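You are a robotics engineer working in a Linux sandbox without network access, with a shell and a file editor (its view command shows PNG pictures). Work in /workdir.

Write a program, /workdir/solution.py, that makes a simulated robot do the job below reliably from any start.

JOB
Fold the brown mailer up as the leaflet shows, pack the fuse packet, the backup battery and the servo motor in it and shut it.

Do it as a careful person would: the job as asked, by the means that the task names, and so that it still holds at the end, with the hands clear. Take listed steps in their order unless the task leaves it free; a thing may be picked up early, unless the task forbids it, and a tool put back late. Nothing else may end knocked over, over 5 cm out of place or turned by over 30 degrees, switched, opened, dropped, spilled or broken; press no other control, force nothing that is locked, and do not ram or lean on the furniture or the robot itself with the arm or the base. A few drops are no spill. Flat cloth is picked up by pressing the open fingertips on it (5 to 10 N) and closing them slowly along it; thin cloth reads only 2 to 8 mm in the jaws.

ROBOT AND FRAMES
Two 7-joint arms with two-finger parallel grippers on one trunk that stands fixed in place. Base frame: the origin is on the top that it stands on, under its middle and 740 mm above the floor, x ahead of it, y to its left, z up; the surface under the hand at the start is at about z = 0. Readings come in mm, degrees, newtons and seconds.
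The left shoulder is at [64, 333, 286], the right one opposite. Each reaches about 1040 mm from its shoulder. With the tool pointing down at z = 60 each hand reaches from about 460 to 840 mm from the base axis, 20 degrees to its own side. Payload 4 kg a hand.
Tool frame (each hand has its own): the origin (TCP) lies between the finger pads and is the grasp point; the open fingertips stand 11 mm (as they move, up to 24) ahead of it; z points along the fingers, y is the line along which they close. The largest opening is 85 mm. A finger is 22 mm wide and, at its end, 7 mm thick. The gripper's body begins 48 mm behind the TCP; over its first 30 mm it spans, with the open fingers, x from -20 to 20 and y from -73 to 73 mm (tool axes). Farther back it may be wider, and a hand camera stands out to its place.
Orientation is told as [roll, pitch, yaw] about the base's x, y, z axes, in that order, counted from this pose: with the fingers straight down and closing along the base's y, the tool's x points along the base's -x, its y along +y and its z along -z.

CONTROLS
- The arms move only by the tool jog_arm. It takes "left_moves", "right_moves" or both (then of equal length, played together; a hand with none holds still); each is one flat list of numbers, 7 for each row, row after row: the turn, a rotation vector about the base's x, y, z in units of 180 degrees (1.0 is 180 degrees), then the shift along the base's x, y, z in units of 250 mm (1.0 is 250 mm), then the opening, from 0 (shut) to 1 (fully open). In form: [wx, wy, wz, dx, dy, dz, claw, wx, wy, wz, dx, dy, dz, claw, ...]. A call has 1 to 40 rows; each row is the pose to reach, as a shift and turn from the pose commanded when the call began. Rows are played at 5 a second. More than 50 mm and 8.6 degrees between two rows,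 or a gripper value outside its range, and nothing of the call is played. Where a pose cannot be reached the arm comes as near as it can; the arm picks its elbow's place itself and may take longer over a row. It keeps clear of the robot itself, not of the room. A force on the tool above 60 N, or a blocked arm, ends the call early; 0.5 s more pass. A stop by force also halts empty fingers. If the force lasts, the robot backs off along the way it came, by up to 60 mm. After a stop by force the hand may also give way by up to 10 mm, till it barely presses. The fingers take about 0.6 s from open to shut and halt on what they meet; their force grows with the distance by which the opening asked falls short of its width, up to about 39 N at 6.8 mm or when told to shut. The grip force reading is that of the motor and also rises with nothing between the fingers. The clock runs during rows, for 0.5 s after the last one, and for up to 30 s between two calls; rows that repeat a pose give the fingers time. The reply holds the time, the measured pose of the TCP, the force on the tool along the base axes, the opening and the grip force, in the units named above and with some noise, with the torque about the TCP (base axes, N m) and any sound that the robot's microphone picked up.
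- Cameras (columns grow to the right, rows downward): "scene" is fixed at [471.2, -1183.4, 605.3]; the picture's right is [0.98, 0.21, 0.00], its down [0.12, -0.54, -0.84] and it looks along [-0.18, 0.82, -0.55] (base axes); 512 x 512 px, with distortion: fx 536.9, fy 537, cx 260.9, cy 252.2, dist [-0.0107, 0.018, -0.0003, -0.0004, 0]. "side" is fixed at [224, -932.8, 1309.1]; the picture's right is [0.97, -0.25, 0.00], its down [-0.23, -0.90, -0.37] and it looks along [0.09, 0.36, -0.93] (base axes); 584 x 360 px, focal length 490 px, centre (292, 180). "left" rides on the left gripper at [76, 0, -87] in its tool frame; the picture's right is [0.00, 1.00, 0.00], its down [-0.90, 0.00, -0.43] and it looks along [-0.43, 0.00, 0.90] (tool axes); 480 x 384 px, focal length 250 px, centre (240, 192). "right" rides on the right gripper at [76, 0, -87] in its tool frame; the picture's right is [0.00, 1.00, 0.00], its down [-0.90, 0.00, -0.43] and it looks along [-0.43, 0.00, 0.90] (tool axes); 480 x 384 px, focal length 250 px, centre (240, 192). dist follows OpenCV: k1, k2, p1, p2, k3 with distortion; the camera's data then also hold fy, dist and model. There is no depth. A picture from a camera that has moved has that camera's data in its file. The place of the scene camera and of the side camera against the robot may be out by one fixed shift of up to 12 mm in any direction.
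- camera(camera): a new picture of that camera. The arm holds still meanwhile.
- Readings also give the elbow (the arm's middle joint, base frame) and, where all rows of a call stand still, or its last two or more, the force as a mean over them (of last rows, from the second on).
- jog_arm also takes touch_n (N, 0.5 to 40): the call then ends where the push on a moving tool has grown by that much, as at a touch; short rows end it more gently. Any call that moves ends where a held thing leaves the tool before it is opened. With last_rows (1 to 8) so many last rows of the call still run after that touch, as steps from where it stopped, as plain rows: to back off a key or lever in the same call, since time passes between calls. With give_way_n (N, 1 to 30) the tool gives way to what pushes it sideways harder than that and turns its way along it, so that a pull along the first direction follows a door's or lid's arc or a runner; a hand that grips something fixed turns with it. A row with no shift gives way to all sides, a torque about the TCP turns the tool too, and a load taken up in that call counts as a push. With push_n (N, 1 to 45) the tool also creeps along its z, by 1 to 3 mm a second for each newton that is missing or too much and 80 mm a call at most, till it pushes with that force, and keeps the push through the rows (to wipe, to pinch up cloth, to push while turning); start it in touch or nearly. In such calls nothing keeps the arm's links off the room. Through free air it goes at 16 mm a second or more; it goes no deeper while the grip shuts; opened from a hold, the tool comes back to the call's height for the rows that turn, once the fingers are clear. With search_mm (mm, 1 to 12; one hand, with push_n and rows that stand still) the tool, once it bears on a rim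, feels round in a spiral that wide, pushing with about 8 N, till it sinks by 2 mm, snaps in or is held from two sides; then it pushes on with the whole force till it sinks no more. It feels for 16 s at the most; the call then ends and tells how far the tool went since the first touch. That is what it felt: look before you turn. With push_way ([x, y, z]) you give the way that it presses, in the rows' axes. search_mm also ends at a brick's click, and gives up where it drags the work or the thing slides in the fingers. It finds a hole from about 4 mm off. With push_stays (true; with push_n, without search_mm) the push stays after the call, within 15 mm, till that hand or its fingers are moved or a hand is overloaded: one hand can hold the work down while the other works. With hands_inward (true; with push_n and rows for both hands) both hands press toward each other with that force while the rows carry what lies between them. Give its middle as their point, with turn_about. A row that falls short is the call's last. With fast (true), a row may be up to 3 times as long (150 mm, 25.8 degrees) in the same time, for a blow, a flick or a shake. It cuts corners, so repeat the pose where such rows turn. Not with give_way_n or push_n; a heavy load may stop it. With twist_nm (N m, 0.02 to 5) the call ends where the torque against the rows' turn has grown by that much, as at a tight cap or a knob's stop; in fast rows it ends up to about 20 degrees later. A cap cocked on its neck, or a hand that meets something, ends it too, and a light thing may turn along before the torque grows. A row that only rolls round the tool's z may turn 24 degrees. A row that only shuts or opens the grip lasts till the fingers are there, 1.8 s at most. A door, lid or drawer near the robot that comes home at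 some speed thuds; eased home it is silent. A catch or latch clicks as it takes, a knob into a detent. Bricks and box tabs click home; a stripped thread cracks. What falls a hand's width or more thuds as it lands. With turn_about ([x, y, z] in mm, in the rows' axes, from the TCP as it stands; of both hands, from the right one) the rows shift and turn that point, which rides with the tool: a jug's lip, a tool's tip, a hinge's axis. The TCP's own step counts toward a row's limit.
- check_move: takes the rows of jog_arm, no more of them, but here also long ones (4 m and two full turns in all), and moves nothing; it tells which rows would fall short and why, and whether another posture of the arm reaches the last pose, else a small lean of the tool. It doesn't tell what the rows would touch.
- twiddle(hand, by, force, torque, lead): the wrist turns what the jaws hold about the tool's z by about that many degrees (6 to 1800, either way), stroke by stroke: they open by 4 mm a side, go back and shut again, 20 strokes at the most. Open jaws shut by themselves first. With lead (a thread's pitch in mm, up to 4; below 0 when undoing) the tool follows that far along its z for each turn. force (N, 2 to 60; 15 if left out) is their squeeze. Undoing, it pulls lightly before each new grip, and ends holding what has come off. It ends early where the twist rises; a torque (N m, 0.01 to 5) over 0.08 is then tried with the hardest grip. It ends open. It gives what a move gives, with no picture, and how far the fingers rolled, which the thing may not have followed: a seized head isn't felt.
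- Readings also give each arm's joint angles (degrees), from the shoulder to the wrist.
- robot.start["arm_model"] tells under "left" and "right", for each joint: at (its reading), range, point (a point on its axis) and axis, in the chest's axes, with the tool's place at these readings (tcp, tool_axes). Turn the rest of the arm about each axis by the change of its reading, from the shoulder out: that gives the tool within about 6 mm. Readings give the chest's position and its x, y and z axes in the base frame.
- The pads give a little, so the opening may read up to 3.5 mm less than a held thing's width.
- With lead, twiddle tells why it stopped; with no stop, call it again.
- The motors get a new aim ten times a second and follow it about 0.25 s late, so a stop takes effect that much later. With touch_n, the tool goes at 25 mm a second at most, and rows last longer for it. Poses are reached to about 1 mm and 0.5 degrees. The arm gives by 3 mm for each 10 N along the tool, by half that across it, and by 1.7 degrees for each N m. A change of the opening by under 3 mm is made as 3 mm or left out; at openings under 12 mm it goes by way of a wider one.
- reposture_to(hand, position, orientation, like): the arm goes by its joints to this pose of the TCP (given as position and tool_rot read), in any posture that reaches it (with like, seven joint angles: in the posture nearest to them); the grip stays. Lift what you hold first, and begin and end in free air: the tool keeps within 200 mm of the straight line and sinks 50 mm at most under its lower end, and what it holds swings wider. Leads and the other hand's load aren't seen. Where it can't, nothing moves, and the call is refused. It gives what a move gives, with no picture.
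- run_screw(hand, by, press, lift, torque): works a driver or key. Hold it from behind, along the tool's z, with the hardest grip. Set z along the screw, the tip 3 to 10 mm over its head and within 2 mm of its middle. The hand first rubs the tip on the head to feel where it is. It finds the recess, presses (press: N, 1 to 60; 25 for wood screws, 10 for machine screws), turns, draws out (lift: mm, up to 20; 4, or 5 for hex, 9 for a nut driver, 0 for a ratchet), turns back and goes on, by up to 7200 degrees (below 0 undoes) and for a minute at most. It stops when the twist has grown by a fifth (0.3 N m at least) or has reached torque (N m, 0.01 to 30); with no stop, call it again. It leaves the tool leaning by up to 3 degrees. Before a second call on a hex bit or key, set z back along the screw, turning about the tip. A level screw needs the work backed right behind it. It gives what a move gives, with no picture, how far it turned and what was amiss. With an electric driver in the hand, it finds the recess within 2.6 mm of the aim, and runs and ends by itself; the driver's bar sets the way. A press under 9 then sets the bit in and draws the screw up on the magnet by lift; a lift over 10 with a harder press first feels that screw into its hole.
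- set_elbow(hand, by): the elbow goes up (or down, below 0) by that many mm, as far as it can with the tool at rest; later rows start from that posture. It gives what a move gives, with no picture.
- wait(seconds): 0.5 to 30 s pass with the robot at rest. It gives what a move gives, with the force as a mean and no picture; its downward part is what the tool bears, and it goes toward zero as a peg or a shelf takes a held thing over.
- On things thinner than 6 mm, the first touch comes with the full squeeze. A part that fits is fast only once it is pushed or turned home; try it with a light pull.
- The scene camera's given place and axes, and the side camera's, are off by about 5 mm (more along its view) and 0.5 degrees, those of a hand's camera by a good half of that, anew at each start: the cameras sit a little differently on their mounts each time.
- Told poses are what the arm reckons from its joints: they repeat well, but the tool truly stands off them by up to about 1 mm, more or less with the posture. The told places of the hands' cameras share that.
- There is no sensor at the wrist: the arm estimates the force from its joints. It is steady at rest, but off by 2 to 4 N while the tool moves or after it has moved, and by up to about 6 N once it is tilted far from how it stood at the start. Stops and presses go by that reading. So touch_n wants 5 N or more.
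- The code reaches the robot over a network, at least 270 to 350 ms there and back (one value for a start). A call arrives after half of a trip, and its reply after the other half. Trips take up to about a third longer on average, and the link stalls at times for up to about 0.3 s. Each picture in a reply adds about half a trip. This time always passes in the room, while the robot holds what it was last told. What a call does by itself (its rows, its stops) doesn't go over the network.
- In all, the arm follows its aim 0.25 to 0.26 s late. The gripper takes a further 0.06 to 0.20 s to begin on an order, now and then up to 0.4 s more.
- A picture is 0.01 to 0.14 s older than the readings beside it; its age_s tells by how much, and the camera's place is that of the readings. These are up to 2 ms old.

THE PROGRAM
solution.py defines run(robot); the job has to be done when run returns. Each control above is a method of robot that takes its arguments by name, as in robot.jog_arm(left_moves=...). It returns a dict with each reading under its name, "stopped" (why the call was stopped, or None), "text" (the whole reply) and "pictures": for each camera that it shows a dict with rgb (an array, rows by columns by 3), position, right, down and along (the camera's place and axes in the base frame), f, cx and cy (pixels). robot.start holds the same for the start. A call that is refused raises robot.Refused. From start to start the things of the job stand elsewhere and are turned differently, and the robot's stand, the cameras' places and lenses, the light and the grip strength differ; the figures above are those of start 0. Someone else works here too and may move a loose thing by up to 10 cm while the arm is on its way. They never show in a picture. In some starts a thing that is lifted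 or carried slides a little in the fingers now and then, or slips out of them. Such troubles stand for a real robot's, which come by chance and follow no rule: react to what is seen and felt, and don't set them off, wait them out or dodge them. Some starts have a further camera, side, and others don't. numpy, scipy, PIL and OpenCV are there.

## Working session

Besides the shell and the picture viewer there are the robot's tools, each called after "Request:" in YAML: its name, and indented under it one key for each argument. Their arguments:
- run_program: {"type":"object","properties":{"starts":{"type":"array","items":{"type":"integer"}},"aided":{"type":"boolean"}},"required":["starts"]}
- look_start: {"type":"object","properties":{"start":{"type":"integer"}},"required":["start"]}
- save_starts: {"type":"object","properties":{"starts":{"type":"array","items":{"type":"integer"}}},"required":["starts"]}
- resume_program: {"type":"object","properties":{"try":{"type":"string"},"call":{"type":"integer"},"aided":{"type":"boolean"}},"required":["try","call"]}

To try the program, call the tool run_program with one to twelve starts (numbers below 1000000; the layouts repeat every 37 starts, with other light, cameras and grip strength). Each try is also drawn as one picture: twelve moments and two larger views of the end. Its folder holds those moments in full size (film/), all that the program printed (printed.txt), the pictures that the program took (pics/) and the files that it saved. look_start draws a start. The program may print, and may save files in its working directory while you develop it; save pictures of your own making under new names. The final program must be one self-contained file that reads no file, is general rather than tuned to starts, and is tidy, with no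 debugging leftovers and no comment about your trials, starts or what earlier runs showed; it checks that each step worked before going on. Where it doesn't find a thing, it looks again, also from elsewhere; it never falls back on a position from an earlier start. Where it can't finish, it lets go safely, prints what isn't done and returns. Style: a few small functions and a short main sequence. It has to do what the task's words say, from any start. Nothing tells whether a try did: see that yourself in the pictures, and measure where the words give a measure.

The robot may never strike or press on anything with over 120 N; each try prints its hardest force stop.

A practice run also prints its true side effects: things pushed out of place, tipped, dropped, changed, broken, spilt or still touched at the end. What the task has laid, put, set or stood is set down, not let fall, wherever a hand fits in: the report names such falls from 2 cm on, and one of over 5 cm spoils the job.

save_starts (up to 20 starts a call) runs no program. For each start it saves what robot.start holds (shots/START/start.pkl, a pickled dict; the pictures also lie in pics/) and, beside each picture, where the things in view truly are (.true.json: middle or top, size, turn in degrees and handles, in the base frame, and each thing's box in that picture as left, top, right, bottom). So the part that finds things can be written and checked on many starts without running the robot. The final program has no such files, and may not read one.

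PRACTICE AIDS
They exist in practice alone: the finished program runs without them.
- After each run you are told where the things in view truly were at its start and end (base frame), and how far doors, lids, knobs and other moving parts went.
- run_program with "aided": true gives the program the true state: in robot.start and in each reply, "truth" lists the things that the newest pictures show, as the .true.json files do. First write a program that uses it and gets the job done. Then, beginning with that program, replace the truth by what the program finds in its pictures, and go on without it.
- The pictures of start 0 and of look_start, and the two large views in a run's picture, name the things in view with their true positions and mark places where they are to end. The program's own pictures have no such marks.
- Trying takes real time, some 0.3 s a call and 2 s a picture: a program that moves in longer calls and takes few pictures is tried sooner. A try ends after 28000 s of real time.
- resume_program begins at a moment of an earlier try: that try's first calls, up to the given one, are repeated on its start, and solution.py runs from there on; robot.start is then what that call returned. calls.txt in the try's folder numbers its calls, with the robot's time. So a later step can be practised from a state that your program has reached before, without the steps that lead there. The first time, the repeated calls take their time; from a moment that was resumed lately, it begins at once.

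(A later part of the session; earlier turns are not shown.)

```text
truly, at the start (base frame, mm): brown mailer middle [318.0, -444.0, 2.0], turned -69.0 degrees; fuse packet middle [503.0, -657.0, 9.0], turned -113.0 degrees; brown mailer inside top [322.0, -442.0, 3.0], turned -69.0 degrees; backup battery middle [641.0, -555.0, 9.0], turned -105.0 degrees; servo motor middle [449.0, -722.0, 9.0], turned 118.0 degrees; brown mailer right inner wall middle [388.0, -630.0, 2.0], turned to 0.0 degrees (shut 90.0, open 0.0); brown mailer right back ear middle [443.0, -526.0, 2.0], turned to 0.0 degrees (shut 90.0, open 0.0); brown mailer right wall top middle [376.0, -598.0, 2.0], turned to 0.0 degrees (shut 90.0, open 0.0); brown mailer right outer wall middle [364.0, -565.0, 2.0], turned to -0.0 degrees (shut 90.0, open 0.0); leaflet middle [607.0, -165.0, 133.0], turned -42.0 degrees; brown mailer right lid wing middle [523.0, -485.0, 2.0], turned to 0.0 degrees (shut 90.0, open 0.0); brown mailer right front ear middle [278.0, -587.0, 2.0], turned to -0.0 degrees (shut 90.0, open 0.0); brown mailer back wall middle [402.0, -412.0, 2.0], turned to -0.0 degrees (shut 90.0, open 0.0); brown mailer lid middle [484.0, -382.0, 2.0], turned to -0.0 degrees (shut 90.0, open 0.0); brown mailer front wall middle [235.0, -475.0, 2.0], turned to 0.0 degrees (shut 90.0, open 0.0); brown mailer tuck flap middle [562.0, -352.0, 2.0], turned to -0.0 degrees (shut 90.0, open 0.0)
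truly, at the end (base frame, mm): brown mailer middle [324.0, -442.0, 2.0], turned -68.0 degrees; fuse packet middle [503.0, -657.0, 9.0], turned -113.0 degrees; brown mailer inside top [327.0, -441.0, 3.0], turned -68.0 degrees; backup battery middle [641.0, -555.0, 9.0], turned -105.0 degrees; servo motor middle [449.0, -722.0, 9.0], turned 118.0 degrees; pink cloth middle [181.0, -59.0, 17.0], its own corners [[122.0, -114.0, 1.0], [200.0, -96.0, 1.0], [264.0, 38.0, 1.0], [152.0, 24.0, 6.0]], 26% lying open; brown mailer right front ear middle [312.0, -577.0, 31.0], turned to -0.7 degrees (shut 90.0, open 0.0); brown mailer front wall middle [266.0, -466.0, 32.0], turned to 82.1 degrees (shut 90.0, open 0.0); brown mailer right outer wall middle [373.0, -563.0, 2.0], turned to 0.0 degrees (shut 90.0, open 0.0); brown mailer right back ear middle [451.0, -520.0, 2.0], turned to 0.3 degrees (shut 90.0, open 0.0); brown mailer right wall top middle [386.0, -595.0, 2.0], turned to -0.0 degrees (shut 90.0, open 0.0); brown mailer back wall middle [406.0, -408.0, 2.0], turned to 0.0 degrees (shut 90.0, open 0.0); brown mailer right inner wall middle [399.0, -626.0, 2.0], turned to -0.0 degrees (shut 90.0, open 0.0); blue cloth middle [24.0, -187.0, 23.0], its own corners [[24.0, -181.0, 1.0], [75.0, -227.0, 1.0], [113.0, -222.0, 3.0], [-37.0, -138.0, 16.0]], 18% lying open; brown mailer right lid wing middle [529.0, -477.0, 2.0], turned to 0.1 degrees (shut 90.0, open 0.0); brown mailer left front ear middle [220.0, -355.0, 31.0], turned to -0.7 degrees (shut 90.0, open 0.0)
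truly, parts that move: brown mailer right inner wall turns from 90 (shut) to 0 (open) degrees: 0 at the start, 0 to 0 on the way, -0 at the end; brown mailer right back ear turns from 90 (shut) to 0 (open) degrees: 0 at the start, 0 to 0.3 on the way, 0.3 at the end; brown mailer right wall top turns from 90 (shut) to 0 (open) degrees: 0 at the start, 0 to 0 on the way, -0 at the end; brown mailer right outer wall turns from 90 (shut) to 0 (open) degrees: -0 at the start, -0 to 0.1 on the way, 0 at the end; brown mailer right lid wing turns from 90 (shut) to 0 (open) degrees: 0 at the start, 0 to 0.1 on the way, 0.1 at the end; brown mailer right front ear turns from 90 (shut) to 0 (open) degrees: -0 at the start, -7.7 to 0.1 on the way, -0.7 at the end; brown mailer back wall turns from 90 (shut) to 0 (open) degrees: -0 at the start, -0 to 0.1 on the way, 0 at the end; brown mailer lid turns from 90 (shut) to 0 (open) degrees: -0 at the start, -0.1 to -0 on the way, -0 at the end

start 100: the program ran to its end; ended at 164 s after 76 calls; force stops 0; side effects: none; picture: runs/106_start100/film.png
truly, at the start (base frame, mm): brown mailer middle [321.0, -451.0, 2.0], turned -46.0 degrees; fuse packet middle [606.0, -467.0, 9.0], turned 72.0 degrees; brown mailer inside top [324.0, -448.0, 3.0], turned -46.0 degrees; backup battery middle [405.0, -712.0, 9.0], turned 104.0 degrees; servo motor middle [560.0, -530.0, 9.0], turned 127.0 degrees; leaflet middle [627.0, -189.0, 133.0], turned -50.0 degrees; brown mailer tuck flap middle [510.0, -271.0, 2.0], turned to -0.0 degrees (shut 90.0, open 0.0); brown mailer right inner wall middle [459.0, -595.0, 2.0], turned to 0.0 degrees (shut 90.0, open 0.0); brown mailer right wall top middle [435.0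, -570.0, 2.0], turned to 0.0 degrees (shut 90.0, open 0.0); brown mailer left lid wing middle [373.0, -249.0, 2.0], turned to 0.0 degrees (shut 90.0, open 0.0); brown mailer right front ear middle [341.0, -598.0, 2.0], turned to -0.0 degrees (shut 90.0, open 0.0); brown mailer right outer wall middle [411.0, -545.0, 2.0], turned to -0.0 degrees (shut 90.0, open 0.0); brown mailer lid middle [449.0, -329.0, 2.0], turned to -0.0 degrees (shut 90.0, open 0.0); brown mailer right back ear middle [468.0, -477.0, 2.0], turned to 0.0 degrees (shut 90.0, open 0.0); brown mailer front wall middle [257.0, -512.0, 2.0], turned to 0.0 degrees (shut 90.0, open 0.0); brown mailer left back ear middle [302.0, -303.0, 2.0], turned to 0.0 degrees (shut 90.0, open 0.0)
truly, at the end (base frame, mm): brown mailer middle [325.0, -449.0, 2.0], turned -45.0 degrees; fuse packet middle [668.0, -464.0, 9.0], turned 45.0 degrees; brown mailer inside top [328.0, -446.0, 3.0], turned -45.0 degrees; backup battery middle [420.0, -712.0, 9.0], turned 45.0 degrees; servo motor middle [573.0, -555.0, 9.0], turned 45.0 degrees; pink cloth middle [146.0, -24.0, 17.0], its own corners [[87.0, -79.0, 1.0], [165.0, -61.0, 1.0], [229.0, 74.0, 1.0], [116.0, 59.0, 6.0]], 26% lying open; brown mailer right front ear middle [369.0, -577.0, 32.0], turned to -0.6 degrees (shut 90.0, open 0.0); brown mailer front wall middle [283.0, -493.0, 33.0], turned to 84.1 degrees (shut 90.0, open 0.0); brown mailer right outer wall middle [418.0, -540.0, 2.0], turned to 0.1 degrees (shut 90.0, open 0.0); brown mailer right wall top middle [443.0, -565.0, 2.0], turned to -0.0 degrees (shut 90.0, open 0.0); brown mailer right back ear middle [473.0, -471.0, 2.0], turned to 0.3 degrees (shut 90.0, open 0.0); brown mailer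 back wall middle [388.0, -386.0, 2.0], turned to 0.1 degrees (shut 90.0, open 0.0); brown mailer right inner wall middle [467.0, -589.0, 2.0], turned to -0.0 degrees (shut 90.0, open 0.0); blue cloth middle [-11.0, -152.0, 23.0], its own corners [[-11.0, -145.0, 1.0], [40.0, -192.0, 1.0], [78.0, -187.0, 3.0], [-72.0, -102.0, 16.0]], 18% lying open; brown mailer left front ear middle [197.0, -408.0, 32.0], turned to -0.6 degrees (shut 90.0, open 0.0); brown mailer right lid wing middle [528.0, -400.0, 2.0], turned to 0.1 degrees (shut 90.0, open 0.0)
truly, parts that move: brown mailer tuck flap turns from 90 (shut) to 0 (open) degrees: -0 at the start, -0 to -0 on the way, -0 at the end; brown mailer right inner wall turns from 90 (shut) to 0 (open) degrees: 0 at the start, 0 to 0 on the way, -0 at the end; brown mailer right wall top turns from 90 (shut) to 0 (open) degrees: 0 at the start, 0 to 0 on the way, -0 at the end; brown mailer left lid wing turns from 90 (shut) to 0 (open) degrees: 0 at the start, 0 to 0 on the way, -0 at the end; brown mailer right front ear turns from 90 (shut) to 0 (open) degrees: -0 at the start, -13.9 to -0 on the way, -0.6 at the end; brown mailer right outer wall turns from 90 (shut) to 0 (open) degrees: -0 at the start, -0 to 0.2 on the way, 0.1 at the end; brown mailer lid turns from 90 (shut) to 0 (open) degrees: -0 at the start, -0.2 to -0 on the way, -0.1 at the end; brown mailer right back ear turns from 90 (shut) to 0 (open) degrees: 0 at the start, 0 to 0.3 on the way, 0.3 at the end
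```

```bash
cd /workdir && cp old/final2.py solution.py; for d in runs/106_*; do echo $d; grep -h "pinned\|edge\|lifted\|done\|TROUBLE\|AGAIN" $d/log.txt | cut -c1-170; done
```

```text
runs/106_start100
#55 t113 pinned err[ 4.8 -3.2  0.6] stretch=833.47 |  | l [31 33  4] F[-3  7 22] gap 0.0 J3 4
#57 t118 edge err[5.3 3.1 1.6]  |  | r [  75 -115    0] F[  2 -17   2] gap 0.0 J3 18 o[32 34  4]
#58 t123 lifted err[5.3 3.1 2.6]  | front=63 | r [ 73 -81  57] F[  2 -10   8] gap 0.0 J3 27
#64 t147 done err[ 2.2 -1.6 -0.2]  | front=84
runs/106_start101
#58 t123 pinned err[ 0.7  1.  -0.2] stretch=874.19 |  | l [27 34  5] F[-3  9 22] gap 0.0 J3 7
#61 t130 edge err[ 1.4 10.5  2.8]  |  | r [  75 -107    1] F[  7 -15   2] gap 0.0 J3 18 o[28 35  5]
#62 t134 lifted err[ 0.6 14.   3.8]  | front=3 | r [70 -3 54] F[1 0 0] gap 0.0 J3 31
#68 t160 AGAIN what=raising the front wall | front=3
#74 t175 pinned err[-0.2 -0.   0.5] stretch=872.29 | front=3 | l [28 34  5] F[-4  9 21] gap 0.0 J3 8
#77 t182 edge err[1.5 5.8 2.5]  | front=3 | r [  74 -112    1] F[  4 -15   1] gap 0.0 J3 16 o[29 36  5]
#78 t186 lifted err[1.9 6.7 2.5]  | front=58 | r [ 73 -82  52] F[  5 -11  10] gap 0.0 J3 25
#84 t211 done err[-0.2  0.6  0.2]  | front=83
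runs/106_start114
#46 t98 pinned err[ 0.7 -1.   0.3] stretch=838.96 |  | l [26 35  4] F[-5  8 22] gap 0.0 J3 6
#48 t103 edge err[1.6 3.  1.3]  |  | r [  74 -115    0] F[  4 -17   2] gap 0.0 J3 12 o[27 36  4]
#49 t108 lifted err[1.6 3.  1.3]  | front=62 | r [ 73 -82  56] F[ 2 -9  8] gap 0.0 J3 22
#55 t133 done err[ 0.  -1.7 -0.1]  | front=84
runs/106_start123
#52 t107 pinned err[-0.  -2.1  0.4] stretch=855.84 |  | l [26 35  5] F[-3  6 22] gap 0.0 J3 6
#55 t114 edge err[1.3 1.7 2.4]  |  | r [  74 -115    1] F[  4 -19   2] gap 0.0 J3 17 o[26 36  5]
#56 t119 lifted err[1.3 1.7 2.4]  | front=59 | r [ 72 -84  56] F[ 1 -9  5] gap 0.0 J3 28
#62 t144 done err[-0.3 -2.9  0.7]  | front=83
runs/106_start50
#63 t130 pinned err[ 3.8 -0.4 -0.1] stretch=816.51 |  | l [32 33  4] F[-5  8 23] gap 0.0 J3 2
#65 t136 edge err[5.2 3.9 1.9]  |  | r [  75 -114    0] F[  1 -17   0] gap 0.0 J3 16 o[32 35  4]
#66 t140 lifted err[5.2 3.9 1.9]  | front=65 | r [ 74 -78  58] F[-1 -8  9] gap 0.0 J3 26
#72 t165 done err[ 2.1 -0.2  0. ]  | front=84
runs/106_start70
#17 t42 pinned err[ 1.2 -0.6  0.3] stretch=839.09 |  | l [26 34  4] F[-8  6 22] gap 0.0 J3 5
#19 t47 edge err[2.4 5.3 1.3]  |  | r [  74 -114    0] F[  3 -17   1] gap 0.0 J3 15 o[26 35  4]
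#20 t52 lifted err[2.7 6.3 1.3]  | front=60 | r [ 72 -80  56] F[  0 -10   8] gap 0.0 J3 25
#26 t77 done err[ 0.8 -0.9 -0.4]  | front=82
runs/106_start75
#52 t113 pinned err[ 3.1 -3.4  0.7] stretch=843.31 |  | l [30 33  4] F[-6  7 22] gap 0.0 J3 6
#55 t120 edge err[5.1 1.3 2.7]  |  | r [  74 -116    1] F[  2 -17   1] gap 0.0 J3 19 o[30 35  4]
#56 t125 lifted err[5.1 1.3 2.7]  | front=63 | r [ 73 -81  57] F[  4 -10   9] gap 0.0 J3 30
#62 t150 done err[ 1.6 -2.2  0.6]  | front=84
runs/106_start85
#28 t65 pinned err[ 2.1  0.6 -0.2] stretch=787.27 |  | l [26 34  4] F[-3  7 25] gap 0.0 J3 1
#30 t69 edge err[3.5 7.5 1.8]  |  | r [  74 -110    1] F[  4 -16   6] gap 0.0 J3 25 o[26 37  4]
#31 t74 lifted err[2.8 8.8 2.8]  | front=63 | r [ 72 -75  57] F[ 2 -7  9] gap 0.0 J3 31
#37 t98 done err[ 2.  -0.  -0.2]  | front=81
runs/106_start86
#52 t111 pinned err[ 3.7 -1.8  0.6] stretch=851.95 |  | l [26 34  3] F[-8  4 22] gap 0.0 J3 6
#55 t118 edge err[4.1 2.3 1.6]  |  | r [  73 -117    1] F[  3 -16   1] gap 0.0 J3 13 o[26 35  3]
#56 t122 lifted err[4.1 2.3 1.6]  | front=7 | r [ 69 -61  54] F[ 0 -3  0] gap 0.0 J3 20
#62 t148 AGAIN what=raising the front wall | front=7
#68 t166 pinned err[ 2.1 -2.3  0.6] stretch=853.79 | front=7 | l [26 35  4] F[-5  7 22] gap 0.0 J3 7
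#71 t172 edge err[2.9 2.7 2.6]  | front=8 | r [  74 -114    1] F[  4 -17   3] gap 0.0 J3 9 o[26 35  4]
#72 t176 lifted err[3.3 3.6 2.6]  | front=57 | r [ 72 -86  43] F[ 1 -9  4] gap 0.0 J3 14
#78 t202 done err[ 1.2 -1.5 -0.1]  | front=82
runs/106_start90
#52 t114 pinned err[ 4.7 -2.1  0.2] stretch=835.49 |  | l [31 32  4] F[-7  8 22] gap 0.0 J3 3
#55 t120 edge err[6.  3.1 2.2]  |  | r [  75 -115    1] F[  3 -17  -2] gap 0.0 J3 14 o[31 34  4]
#56 t125 lifted err[6.  3.1 2.2]  | front=63 | r [ 74 -80  57] F[ 2 -8  8] gap 0.0 J3 24
#62 t149 done err[ 1.8 -0.5  0.4]  | front=84
```

```bash
cd /workdir && cmp solution.py old/final2.py && echo same; wc -l solution.py; cat build.sh; ls runs | tail -15; grep -n "stretch" steps.py
```

```text
same
1236 solution.py
#!/bin/bash
# build.sh dev|final [extra.py]
if [ "$1" = final ]; then cat core.py sight.py steps.py | grep -v '# dev$' > solution.py; else cat core.py sight.py steps.py dev.py $2 > solution.py; fi
python3 -c "import ast;ast.parse(open('solution.py').read())"
102_start116
102_start99
103_start75
104_start75
105_start75
106_start100
106_start101
106_start114
106_start123
106_start50
106_start70
106_start75
106_start85
106_start86
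106_start90
380:    stretch = np.linalg.norm(hold[:2] - BASES['left'])      # far out, the arm bends too much under the full force
381:    arms.pin('left', np.interp(stretch, [740, 840], [27, 22]), -7 * inward)
382:    note(arms, 'pinned', box, hand='left', stretch=stretch)  # dev
```

```bash
cd /workdir && sed -n 1,420p old/final2.py
```

```text
"""Folds the mailer up, packs the three spares in it and shuts it."""
import re
from contextlib import contextmanager, suppress

import cv2
import numpy as np
from scipy.ndimage import distance_transform_edt
from scipy.spatial.transform import Rotation

BASES = {'left': np.array([60., 330.]), 'right': np.array([60., -330.])}
TOOL_DOWN = np.diag([-1., 1., -1.])
FRONT, BACK, RIGHTWARD = -90, 90, 0     # where a hand's camera stands out, in the mailer's frame


class Unfinished(Exception):
    """A step could not be done."""


def spin(degrees):
    c, s = np.cos(np.radians(degrees)), np.sin(np.radians(degrees))
    return np.array([[c, -s], [s, c]])


def polar(radius, degrees):
    return radius * spin(degrees)[:, 0]


def unit(vector):
    return np.divide(vector, np.linalg.norm(vector))


def wrap(degrees, span=360):
    return (degrees + span / 2) % span - span / 2


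class Frame:
    """A place and a turn on the table. The mailer's u runs along it, its v toward the lid."""

    def __init__(self, x, y, yaw):
        self.xy, self.yaw = np.array([x, y], float), float(yaw)

    def world(self, points):
        points = np.array(points, float)
        points[..., :2] = points[..., :2] @ spin(self.yaw).T + self.xy
        return points

    def local(self, points):
        points = np.array(points, float)
        points[..., :2] = (points[..., :2] - self.xy) @ spin(self.yaw)
        return points

    def way(self, u, v):
        return spin(self.yaw) @ [u, v]

    def pose(self, at, lean=(0, 0), camera=FRONT, claw=0., spot=(0, 0)):
        """A hand's pose: fingertips, lean of the wrist, heading of the camera, opening, and
        the spot at the fingertips, along the tool's x and y, that is meant."""
        return np.r_[self.world(at), self.way(*lean), self.yaw + camera, claw, spot]


def shifted(pose, way=(0, 0), up=0):
    return pose + np.r_[way, up, np.zeros(6)]


def raised(pose, by):
    return shifted(pose, up=by)


def at_least(pose, z):
    return raised(pose, max(0, z - pose[2]))


def with_claw(pose, claw):
    return np.r_[pose[:6], claw, pose[7:]]


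def finger_reach(claw):
    return 24 - 13 * claw ** 2.2


def tool_of(pose):
    """The TCP's position and axes for a pose."""
    lean = Rotation.from_rotvec(np.radians([-pose[4], pose[3], 0]))
    axes = (lean * Rotation.from_euler('z', pose[5] - 180, degrees=True)).as_matrix() @ TOOL_DOWN
    return pose[:3] - axes @ [*pose[7:], finger_reach(pose[6])], axes


def pose_of(tips, axes, fingers):
    up = -axes[:, 2]
    lean = up[:2] / max(np.hypot(*up[:2]), 1e-9) * np.degrees(np.arccos(min(up[2], 1.)))
    upright = Rotation.from_rotvec(np.radians([lean[1], -lean[0], 0])).apply(axes[:, 0])
    return np.r_[tips, lean, np.degrees(np.arctan2(upright[1], upright[0])), fingers]


def swung(pose, hinge, way, degrees):
    """The pose turned about a level hinge."""
    turn = Rotation.from_rotvec(np.radians(degrees) * np.r_[way, 0])
    return pose_of(hinge + turn.apply(pose[:3] - hinge), turn.as_matrix() @ tool_of(pose)[1], pose[6:])


class Arms:
    """Moves both hands through poses and keeps the newest readings."""

    def __init__(self, robot):
        self.robot, self.reply = robot, robot.start
        self.aim = {hand: self.measured(hand, [min(1., self.gap(hand) / 85), 0, 0]) for hand in BASES}
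        self.mounts = {hand: np.zeros(7) for hand in BASES}
        self.clicks = 0

    def read(self, reply):
        self.reply = reply
        self.clicks += reply['text'].count('click')

    def gap(self, hand):
        return self.reply[hand + '_finger_gap']

    def measured(self, hand, fingers=None):
        claw, *spot = fingers or self.aim[hand][6:]
        turn = Rotation.from_euler('xyz', self.reply[hand + '_tool_rot'], degrees=True)
        axes = turn.as_matrix() @ TOOL_DOWN
        tips = self.reply[hand + '_position'] + axes @ [*spot, finger_reach(claw)]
        return self.unwound(hand, pose_of(tips, axes, [claw, *spot]))

    @staticmethod
    def unwound(hand, pose):
        """The same pose, counted so that the wrist never turns through its stop on the way there."""
        way = pose[:2] + 5 * pose[3:5] - BASES[hand]
        away = np.degrees(np.arctan2(way[1], way[0]))
        return np.r_[pose[:5], away + wrap(pose[5] - away), pose[6:]]

    def rows(self, paths, step, turn):
        rows = {hand: [self.aim[hand]] for hand in paths}
        for i in range(max(map(len, paths.values()))):
            legs = {hand: (rows[hand][-1], self.unwound(hand, path[min(i, len(path) - 1)]))
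                    for hand, path in paths.items()}
            count = 1
            for a, b in legs.values():
                swing = np.hypot(np.linalg.norm(b[3:5] - a[3:5]), b[5] - a[5]) * 1.1
                shift = np.linalg.norm(b[:3] - a[:3]) + np.linalg.norm(b[7:] - a[7:]) + .3 * swing
                count = max(count, int(np.ceil(shift / step)), int(np.ceil(swing / turn)))
            for hand, (a, b) in legs.items():
                rows[hand] += list(np.linspace(a, b, count + 1)[1:])
        return {hand: poses[1:] for hand, poses in rows.items()}

    def play(self, rows, **options):
        moves = {}
        for hand, poses in rows.items():
            place, axes = tool_of(self.aim[hand])
            moves[hand + '_moves'] = flat = []
            for pose in poses:
                p, a = tool_of(pose)
                row = np.r_[Rotation.from_matrix(a @ axes.T).as_rotvec() / np.pi, (p - place) / 250]
                flat += [float(x) for x in row] + [float(np.clip(pose[6], 0, 1))]
            self.aim[hand] = pose
        self.read(self.robot.jog_arm(**moves, **options))
        stopped = self.reply['stopped'] or ('out of reach' if 'out of reach' in self.reply['text'] else None)
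        for hand in rows:
            if stopped or 'push_n' in options:
                self.aim[hand] = self.measured(hand)
        return stopped

    def move(self, paths, step=40., turn=8., rest=0, loaded=False, **options):
        """Plays the hands' paths together. Tells whether a touch, or a load that slipped out, ended the move.
        Card that comes off the fingers doesn't end it."""
        rows = {hand: poses + poses[-1:] * rest for hand, poses in self.rows(paths, step, turn).items()}
        while all(rows.values()):
            stopped = self.play({hand: poses[:40] for hand, poses in rows.items()}, **options)
            emptied = 'left the tool' in self.reply['text']
            if not stopped:
                rows = {hand: poses[40:] for hand, poses in rows.items()}
            elif emptied and not loaded:
                row = int(re.search(r'stopped in row (\d+)', self.reply['text'])[1])
                rows = self.rows({hand: poses[row - 1:] for hand, poses in rows.items()}, step, turn)
            elif emptied or 'touch_n' in options:
                return True
            else:
                raise Unfinished(f'a hand was held up ({stopped})')
        return False

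    def go(self, hand, *path, **options):
        return self.move({hand: path}, **options)

    def travel(self, paths, **options):
        """A move that ends in free air; what the arms then read is taken as their place."""
        self.move(paths, **options)
        for hand in paths:
            self.aim[hand] = self.measured(hand)

    def fly(self, hand, *path, **options):
        self.travel({hand: path}, **options)

    def touch(self, hand):
        """Goes down until the fingertips bear on something, and tells whether they do."""
        return self.go(hand, raised(self.aim[hand], -26), touch_n=6, step=3.5)

    def level(self, hand):
        """Sets the fingertips on the bench, or level with it beyond its edge, and tells their height."""
        self.touch(hand)
        if self.aim[hand][2] < -1:
            self.fly(hand, at_least(self.aim[hand], 0))
        return self.aim[hand][2]

    def pin(self, hand, force=27, brace=(0, 0)):
        """Presses down on what is under the fingertips until this hand moves again.
        The arm's give is allowed for, so that the fingers drag only as hard as brace asks."""
        if not self.touch(hand):
            raise Unfinished('the fingers met nothing to bear on')
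        along = tool_of(self.aim[hand])[1][:, 2]
        give = 1.2 * np.eye(3) - .6 * np.outer(along, along)
        aside = (give @ [*brace, -force])[:2]
        self.go(hand, shifted(self.aim[hand], aside, -force / 2), step=8, rest=5,
                push_n=force, push_stays=True, push_way=[0, 0, -1])
        self.aim[hand] = shifted(self.aim[hand], aside, -force)

    def unpin(self, hand, *path):
        self.fly(hand, raised(self.measured(hand), 4), *path, step=25)

    def repose(self, hand, joints):
        """Brings the arm into the posture nearest to joints, with the hand where it is."""
        self.read(self.robot.reposture_to(hand=hand, position=self.reply[hand + '_position'],
                                          orientation=self.reply[hand + '_tool_rot'], like=joints))
        self.aim[hand] = self.measured(hand)

    def wait(self, seconds):
        self.read(self.robot.wait(seconds=seconds))

    def view(self, hand, *path):
        """What the hand's camera sees at the end of path."""
        self.fly(hand, *path)
        return View(self.robot.camera(camera=hand)['pictures'][hand], self.mounts[hand])


# ---------------------------------------------------------------- the mailer's shape

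SIDES = {-1: 'left', 1: 'right'}


def cut_out():
    """Each panel of the flat mailer: the panel it hangs on, the way it points from its crease,
    and its outline, which begins on that crease."""
    def whole(*half):
        return [*half, *[(-u, v) for u, v in half[::-1]]]

    panels = {'base': (None, (0, 1), whole((98, -57.5), (98, 57.5))),
              'front': ('base', (0, -1), whole((95, -57.5), (95, -119.5))),
              'back': ('base', (0, 1), whole((95, 57.5), (95, 120.5))),
              'lid': ('back', (0, 1), whole((87, 120.5), (87, 232))),
              'tuck': ('lid', (0, 1), whole((83, 232), (83, 268), (78, 281), (65, 287)))}
    ear = np.array([(95, 60), (148, 60), (148, 100), (123, 115), (95, 117)])
    for side, name in SIDES.items():
        for part, parent, outline in (
                ('front ear', 'front', ear * [1, -1]), ('back ear', 'back', ear),
                ('wing', 'lid', [(87, 122), (107, 131), (122, 144), (134, 160), (141, 173), (141, 204), (87, 223)]),
                ('wall', 'base', [(98, -57.5), (161.3, -57.5), (161.3, 57.5), (98, 57.5)]),
                ('rim', name + ' wall', [(161.3, -57.5), (168, -55), (168, 55), (161.3, 57.5)]),
                ('inner wall', name + ' rim', [(168, -55), (229, -52), (229, 52), (168, 55)])):
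            panels[f'{name} {part}'] = (parent, (side, 0), np.multiply(outline, [side, 1]))
    return {name: (parent, np.cross([*way, 0], [0, 0, 1]), np.c_[outline, np.full(len(outline), 1.5)])
            for name, (parent, way, outline) in panels.items()}


PANELS = cut_out()


def shape(box, folds):
    """The panels' corners in the base frame, with the creases folded by so many degrees."""
    placed, corners = {None: (np.eye(3), np.zeros(3))}, []
    for name, (parent, axis, outline) in PANELS.items():
        turn, shift = placed[parent]
        fold = cv2.Rodrigues(np.radians(folds.get(name, 0.)) * axis)[0]
        turn, shift = placed[name] = turn @ fold, shift + turn @ (outline[0] - fold @ outline[0])
        corners.append(box.world(outline @ turn.T + shift))
    return corners


def edge_weights():
    """Matrices that give points along the panels' edges, and the edges' ways, from all corners."""
    count = sum(len(outline) for *_, outline in PANELS.values())
    points, ways, first = [], [], 0
    for *_, outline in PANELS.values():
        for i in range(len(outline)):
            j = (i + 1) % len(outline)
            a, b = np.eye(count)[[first + i, first + j]]
            for t in np.linspace(0, 1, int(np.linalg.norm(outline[j] - outline[i]) // 5) + 2)[1:-1]:
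                points.append(a + t * (b - a))
                ways.append(b - a)
        first += len(outline)
    return np.array(points), np.array(ways)


EDGE_POINTS, EDGE_WAYS = edge_weights()


# ---------------------------------------------------------------- seeing

OWN_FINGERS = np.array([(0, 372), (150, 278), (195, 270), (210, 212), (270, 212), (285, 270), (330, 278),
                        (480, 372), (480, 384), (0, 384)])


def ramp(x, low, high):
    return np.clip((x - low) / (high - low), 0, 1)


def sample(image, pixels):
    x, y = np.moveaxis(np.float32(pixels), -1, 0)
    return cv2.remap(np.float32(image), x, y, cv2.INTER_LINEAR)


class View:
    """A hand camera's picture, taken with shut fingers, and what in it has the colour of card."""

    def __init__(self, picture, mount):
        self.picture, self.mount = picture, mount
        rgb = cv2.GaussianBlur(np.float32(picture['rgb']), (0, 0), .6) + 2
        self.clear = cv2.fillPoly(np.ones(rgb.shape[:2], np.float32), [OWN_FINGERS], 0)
        pixels = rgb[self.clear > 0]
        self.rgb = rgb / np.median(pixels[pixels[:, 2] > np.percentile(pixels[:, 2], 70)], axis=0)
        r, g, b = np.moveaxis(np.log(self.rgb), -1, 0)
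        self.card = ramp(r - b, .07, .33) * ramp(g - b, 0, .08) * ramp(r - g, -.03, .04) * ramp(r - 2 * g + b, .25, .1)
        self.votes = (2 * self.card - 1) * self.clear * ramp(self.rgb.max(axis=2), .2, .3)

    def pixels(self, points, mount=None):
        """Where points show. The mount's error is a turn (degrees) and a shift in the camera's axes;
        its last number tells by how many pixels card looks larger than it is."""
        mount, picture = self.mount if mount is None else mount, self.picture
        seen = (points - picture['position']) @ np.c_[picture['right'], picture['down'], picture['along']]
        seen = seen @ cv2.Rodrigues(np.radians(mount[:3]))[0] + mount[3:6]
        return seen[..., :2] / np.maximum(seen[..., 2:], 20) * picture['f'] + [picture['cx'] - .5, picture['cy'] - .5]

    def plan(self, image, xy, half, z=0, step=1.):
        """The image as seen from straight above, round xy; rows run along y and columns along x."""
        x, y = np.meshgrid(*[middle + np.arange(-half, half + step / 2, step) for middle in xy])
        return sample(image, self.pixels(np.dstack([x, y, np.full_like(x, z)])))

    def covered(self, corners):
        mask = np.zeros(self.card.shape, np.uint8)
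        for panel in corners:
            cv2.fillPoly(mask, [np.int32(self.pixels(panel) * 16)], 1, shift=4)
        return mask

    def outline(self, corners, reach):
        """For the edge points on the mailer's outline: their numbers, outward normals, the card's edge
        nearest to them along those, and how plain that edge is."""
        points, ways = (weights @ np.vstack(corners) for weights in (EDGE_POINTS, EDGE_WAYS))
        at = self.pixels(points)
        normals = (self.pixels(points + .01 * ways) - at) @ spin(90)
        normals /= np.linalg.norm(normals, axis=1)[:, None] + 1e-9
        inside = sample(self.covered(corners), at[:, None] + [[-2.5], [2.5]] * normals[:, None]) @ [1, -1]
        normals *= np.sign(inside)[:, None]
        offsets = np.arange(-reach - 2, reach + 2.1, .5)
        rays = at[:, None] + offsets[:, None] * normals[:, None]
        card = sample(self.card, rays)
        drops = card[:, :-8] - card[:, 8:]
        best = np.argmax(drops - .01 * abs(offsets[4:-4]), axis=1)
        near = np.take_along_axis(card, best[:, None] + np.arange(9), axis=1)
        plain = near[:, 0] - near[:, -1]
        edge = offsets[best] + np.clip((near - near[:, -1:]).sum(axis=1) / np.maximum(plain, .1) - .5, 0, 8) / 2
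        visible = sample(abs(self.votes) + 4 * self.card * (1 - self.card) * self.clear, rays)
        keep = np.flatnonzero((abs(inside) > .9) & (visible[:, len(offsets) // 2 + 4:].min(axis=1) > .3))
        return keep, normals[keep], (at + edge[:, None] * normals)[keep], plain[keep]


def search(view, box, folds, turns):
    """The place near box, turned by one of turns, where the mailer's silhouette covers most card."""
    eye, best = view.picture['position'], (-np.inf, box)
    aside = np.mgrid[-520:521:4, -520:521:4].T + box.xy - eye[:2]
    votes = view.plan(view.votes, box.xy, 520, step=4) * np.float32(1 + (aside ** 2).sum(axis=2) / eye[2] ** 2) ** -1.5
    for turn in turns:
        frame = Frame(*box.xy, box.yaw + turn)
        silhouette = np.zeros((171, 171), np.float32)
        for panel in shape(frame, folds):
            shadow = eye[:2] + (panel[:, :2] - eye[:2]) / np.maximum(1 - panel[:, 2:] / eye[2], .4)
            cv2.fillPoly(silhouette, [np.int32((shadow - box.xy + 340) * 4)], 1, shift=4)
        _, score, _, at = cv2.minMaxLoc(cv2.matchTemplate(votes, silhouette, cv2.TM_CCORR))
        best = max(best, (score, Frame(*(box.xy + np.multiply(at, 4) - 180), frame.yaw)), key=lambda x: x[0])
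    return best[1]


def cover(view, box, folds):
    """How well the mailer's silhouette covers the card in a view, and nothing else."""
    return (view.votes * view.covered(shape(box, folds))).sum()


def looks_folded(view, box, crease, sprung):
    """Whether a crease looks more as it is expected to than as if it had sprung back to any of those folds."""
    return cover(view, box, box.folds) > max(cover(view, box, {**box.folds, crease: fold}) for fold in sprung)


def scan(view, box, folds, crease):
    """The fold of a crease, near what is expected or short of it, at which the silhouette covers most card."""
    expected = folds.get(crease, 0)
    return expected + max(range(-min(105, int(expected) + 21), 36, 3),
                          key=lambda change: cover(view, box, {**folds, crease: expected + change}) - 3 * abs(change))


def fit(views, box, folds, creases=(), mount=False):
    """Lays the mailer's outline on the card's edges in the views. Gives its place, its folds with the named
    creases measured, and the share of the outline that matches. Creases that are neither flat nor held square
    may give meanwhile. With mount, the camera's seat is measured too."""
    def unpack(x, names):
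        return Frame(*x[:3]), {**folds, **dict(zip(names, x[10:]))}

    def misfit(x):
        points = EDGE_POINTS @ np.vstack(shape(*unpack(x, loose)))
        return np.concatenate([((view.pixels(points[numbers], x[3:10]) - edges) * normals).sum(axis=1) + x[9]
                               for view, (numbers, normals, edges, _) in zip(views, found)])

    loose = [*creases, *[name for name in folds if name not in creases and folds[name] not in (0, 90)]]
    x = start = np.r_[box.xy, box.yaw, views[0].mount, [folds.get(name, 0.) for name in loose]]
    leeway = np.r_[30, 30, 10, np.array([.1, .1, .1, 1, 1, 1, .2]) * (1 if mount else 1e-3), np.full(len(loose), 10)]
    for reach in (10, 6, 4, 3):
        found = [view.outline(shape(*unpack(x, loose)), reach) for view in views]
        plain = np.concatenate([edges[3] for edges in found]) > .45
        for _ in range(4):
            errors = misfit(x)
            slopes = np.column_stack([(misfit(x + .01 * e) - errors) * 100 for e in np.eye(len(x))])
            weighted = slopes.T * plain / (1 + (errors * 4 / reach) ** 2)
            x = x - np.linalg.solve(weighted @ slopes + np.diag(leeway ** -2.),
                                    weighted @ errors + (x - start) / leeway ** 2)
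        if mount:
```

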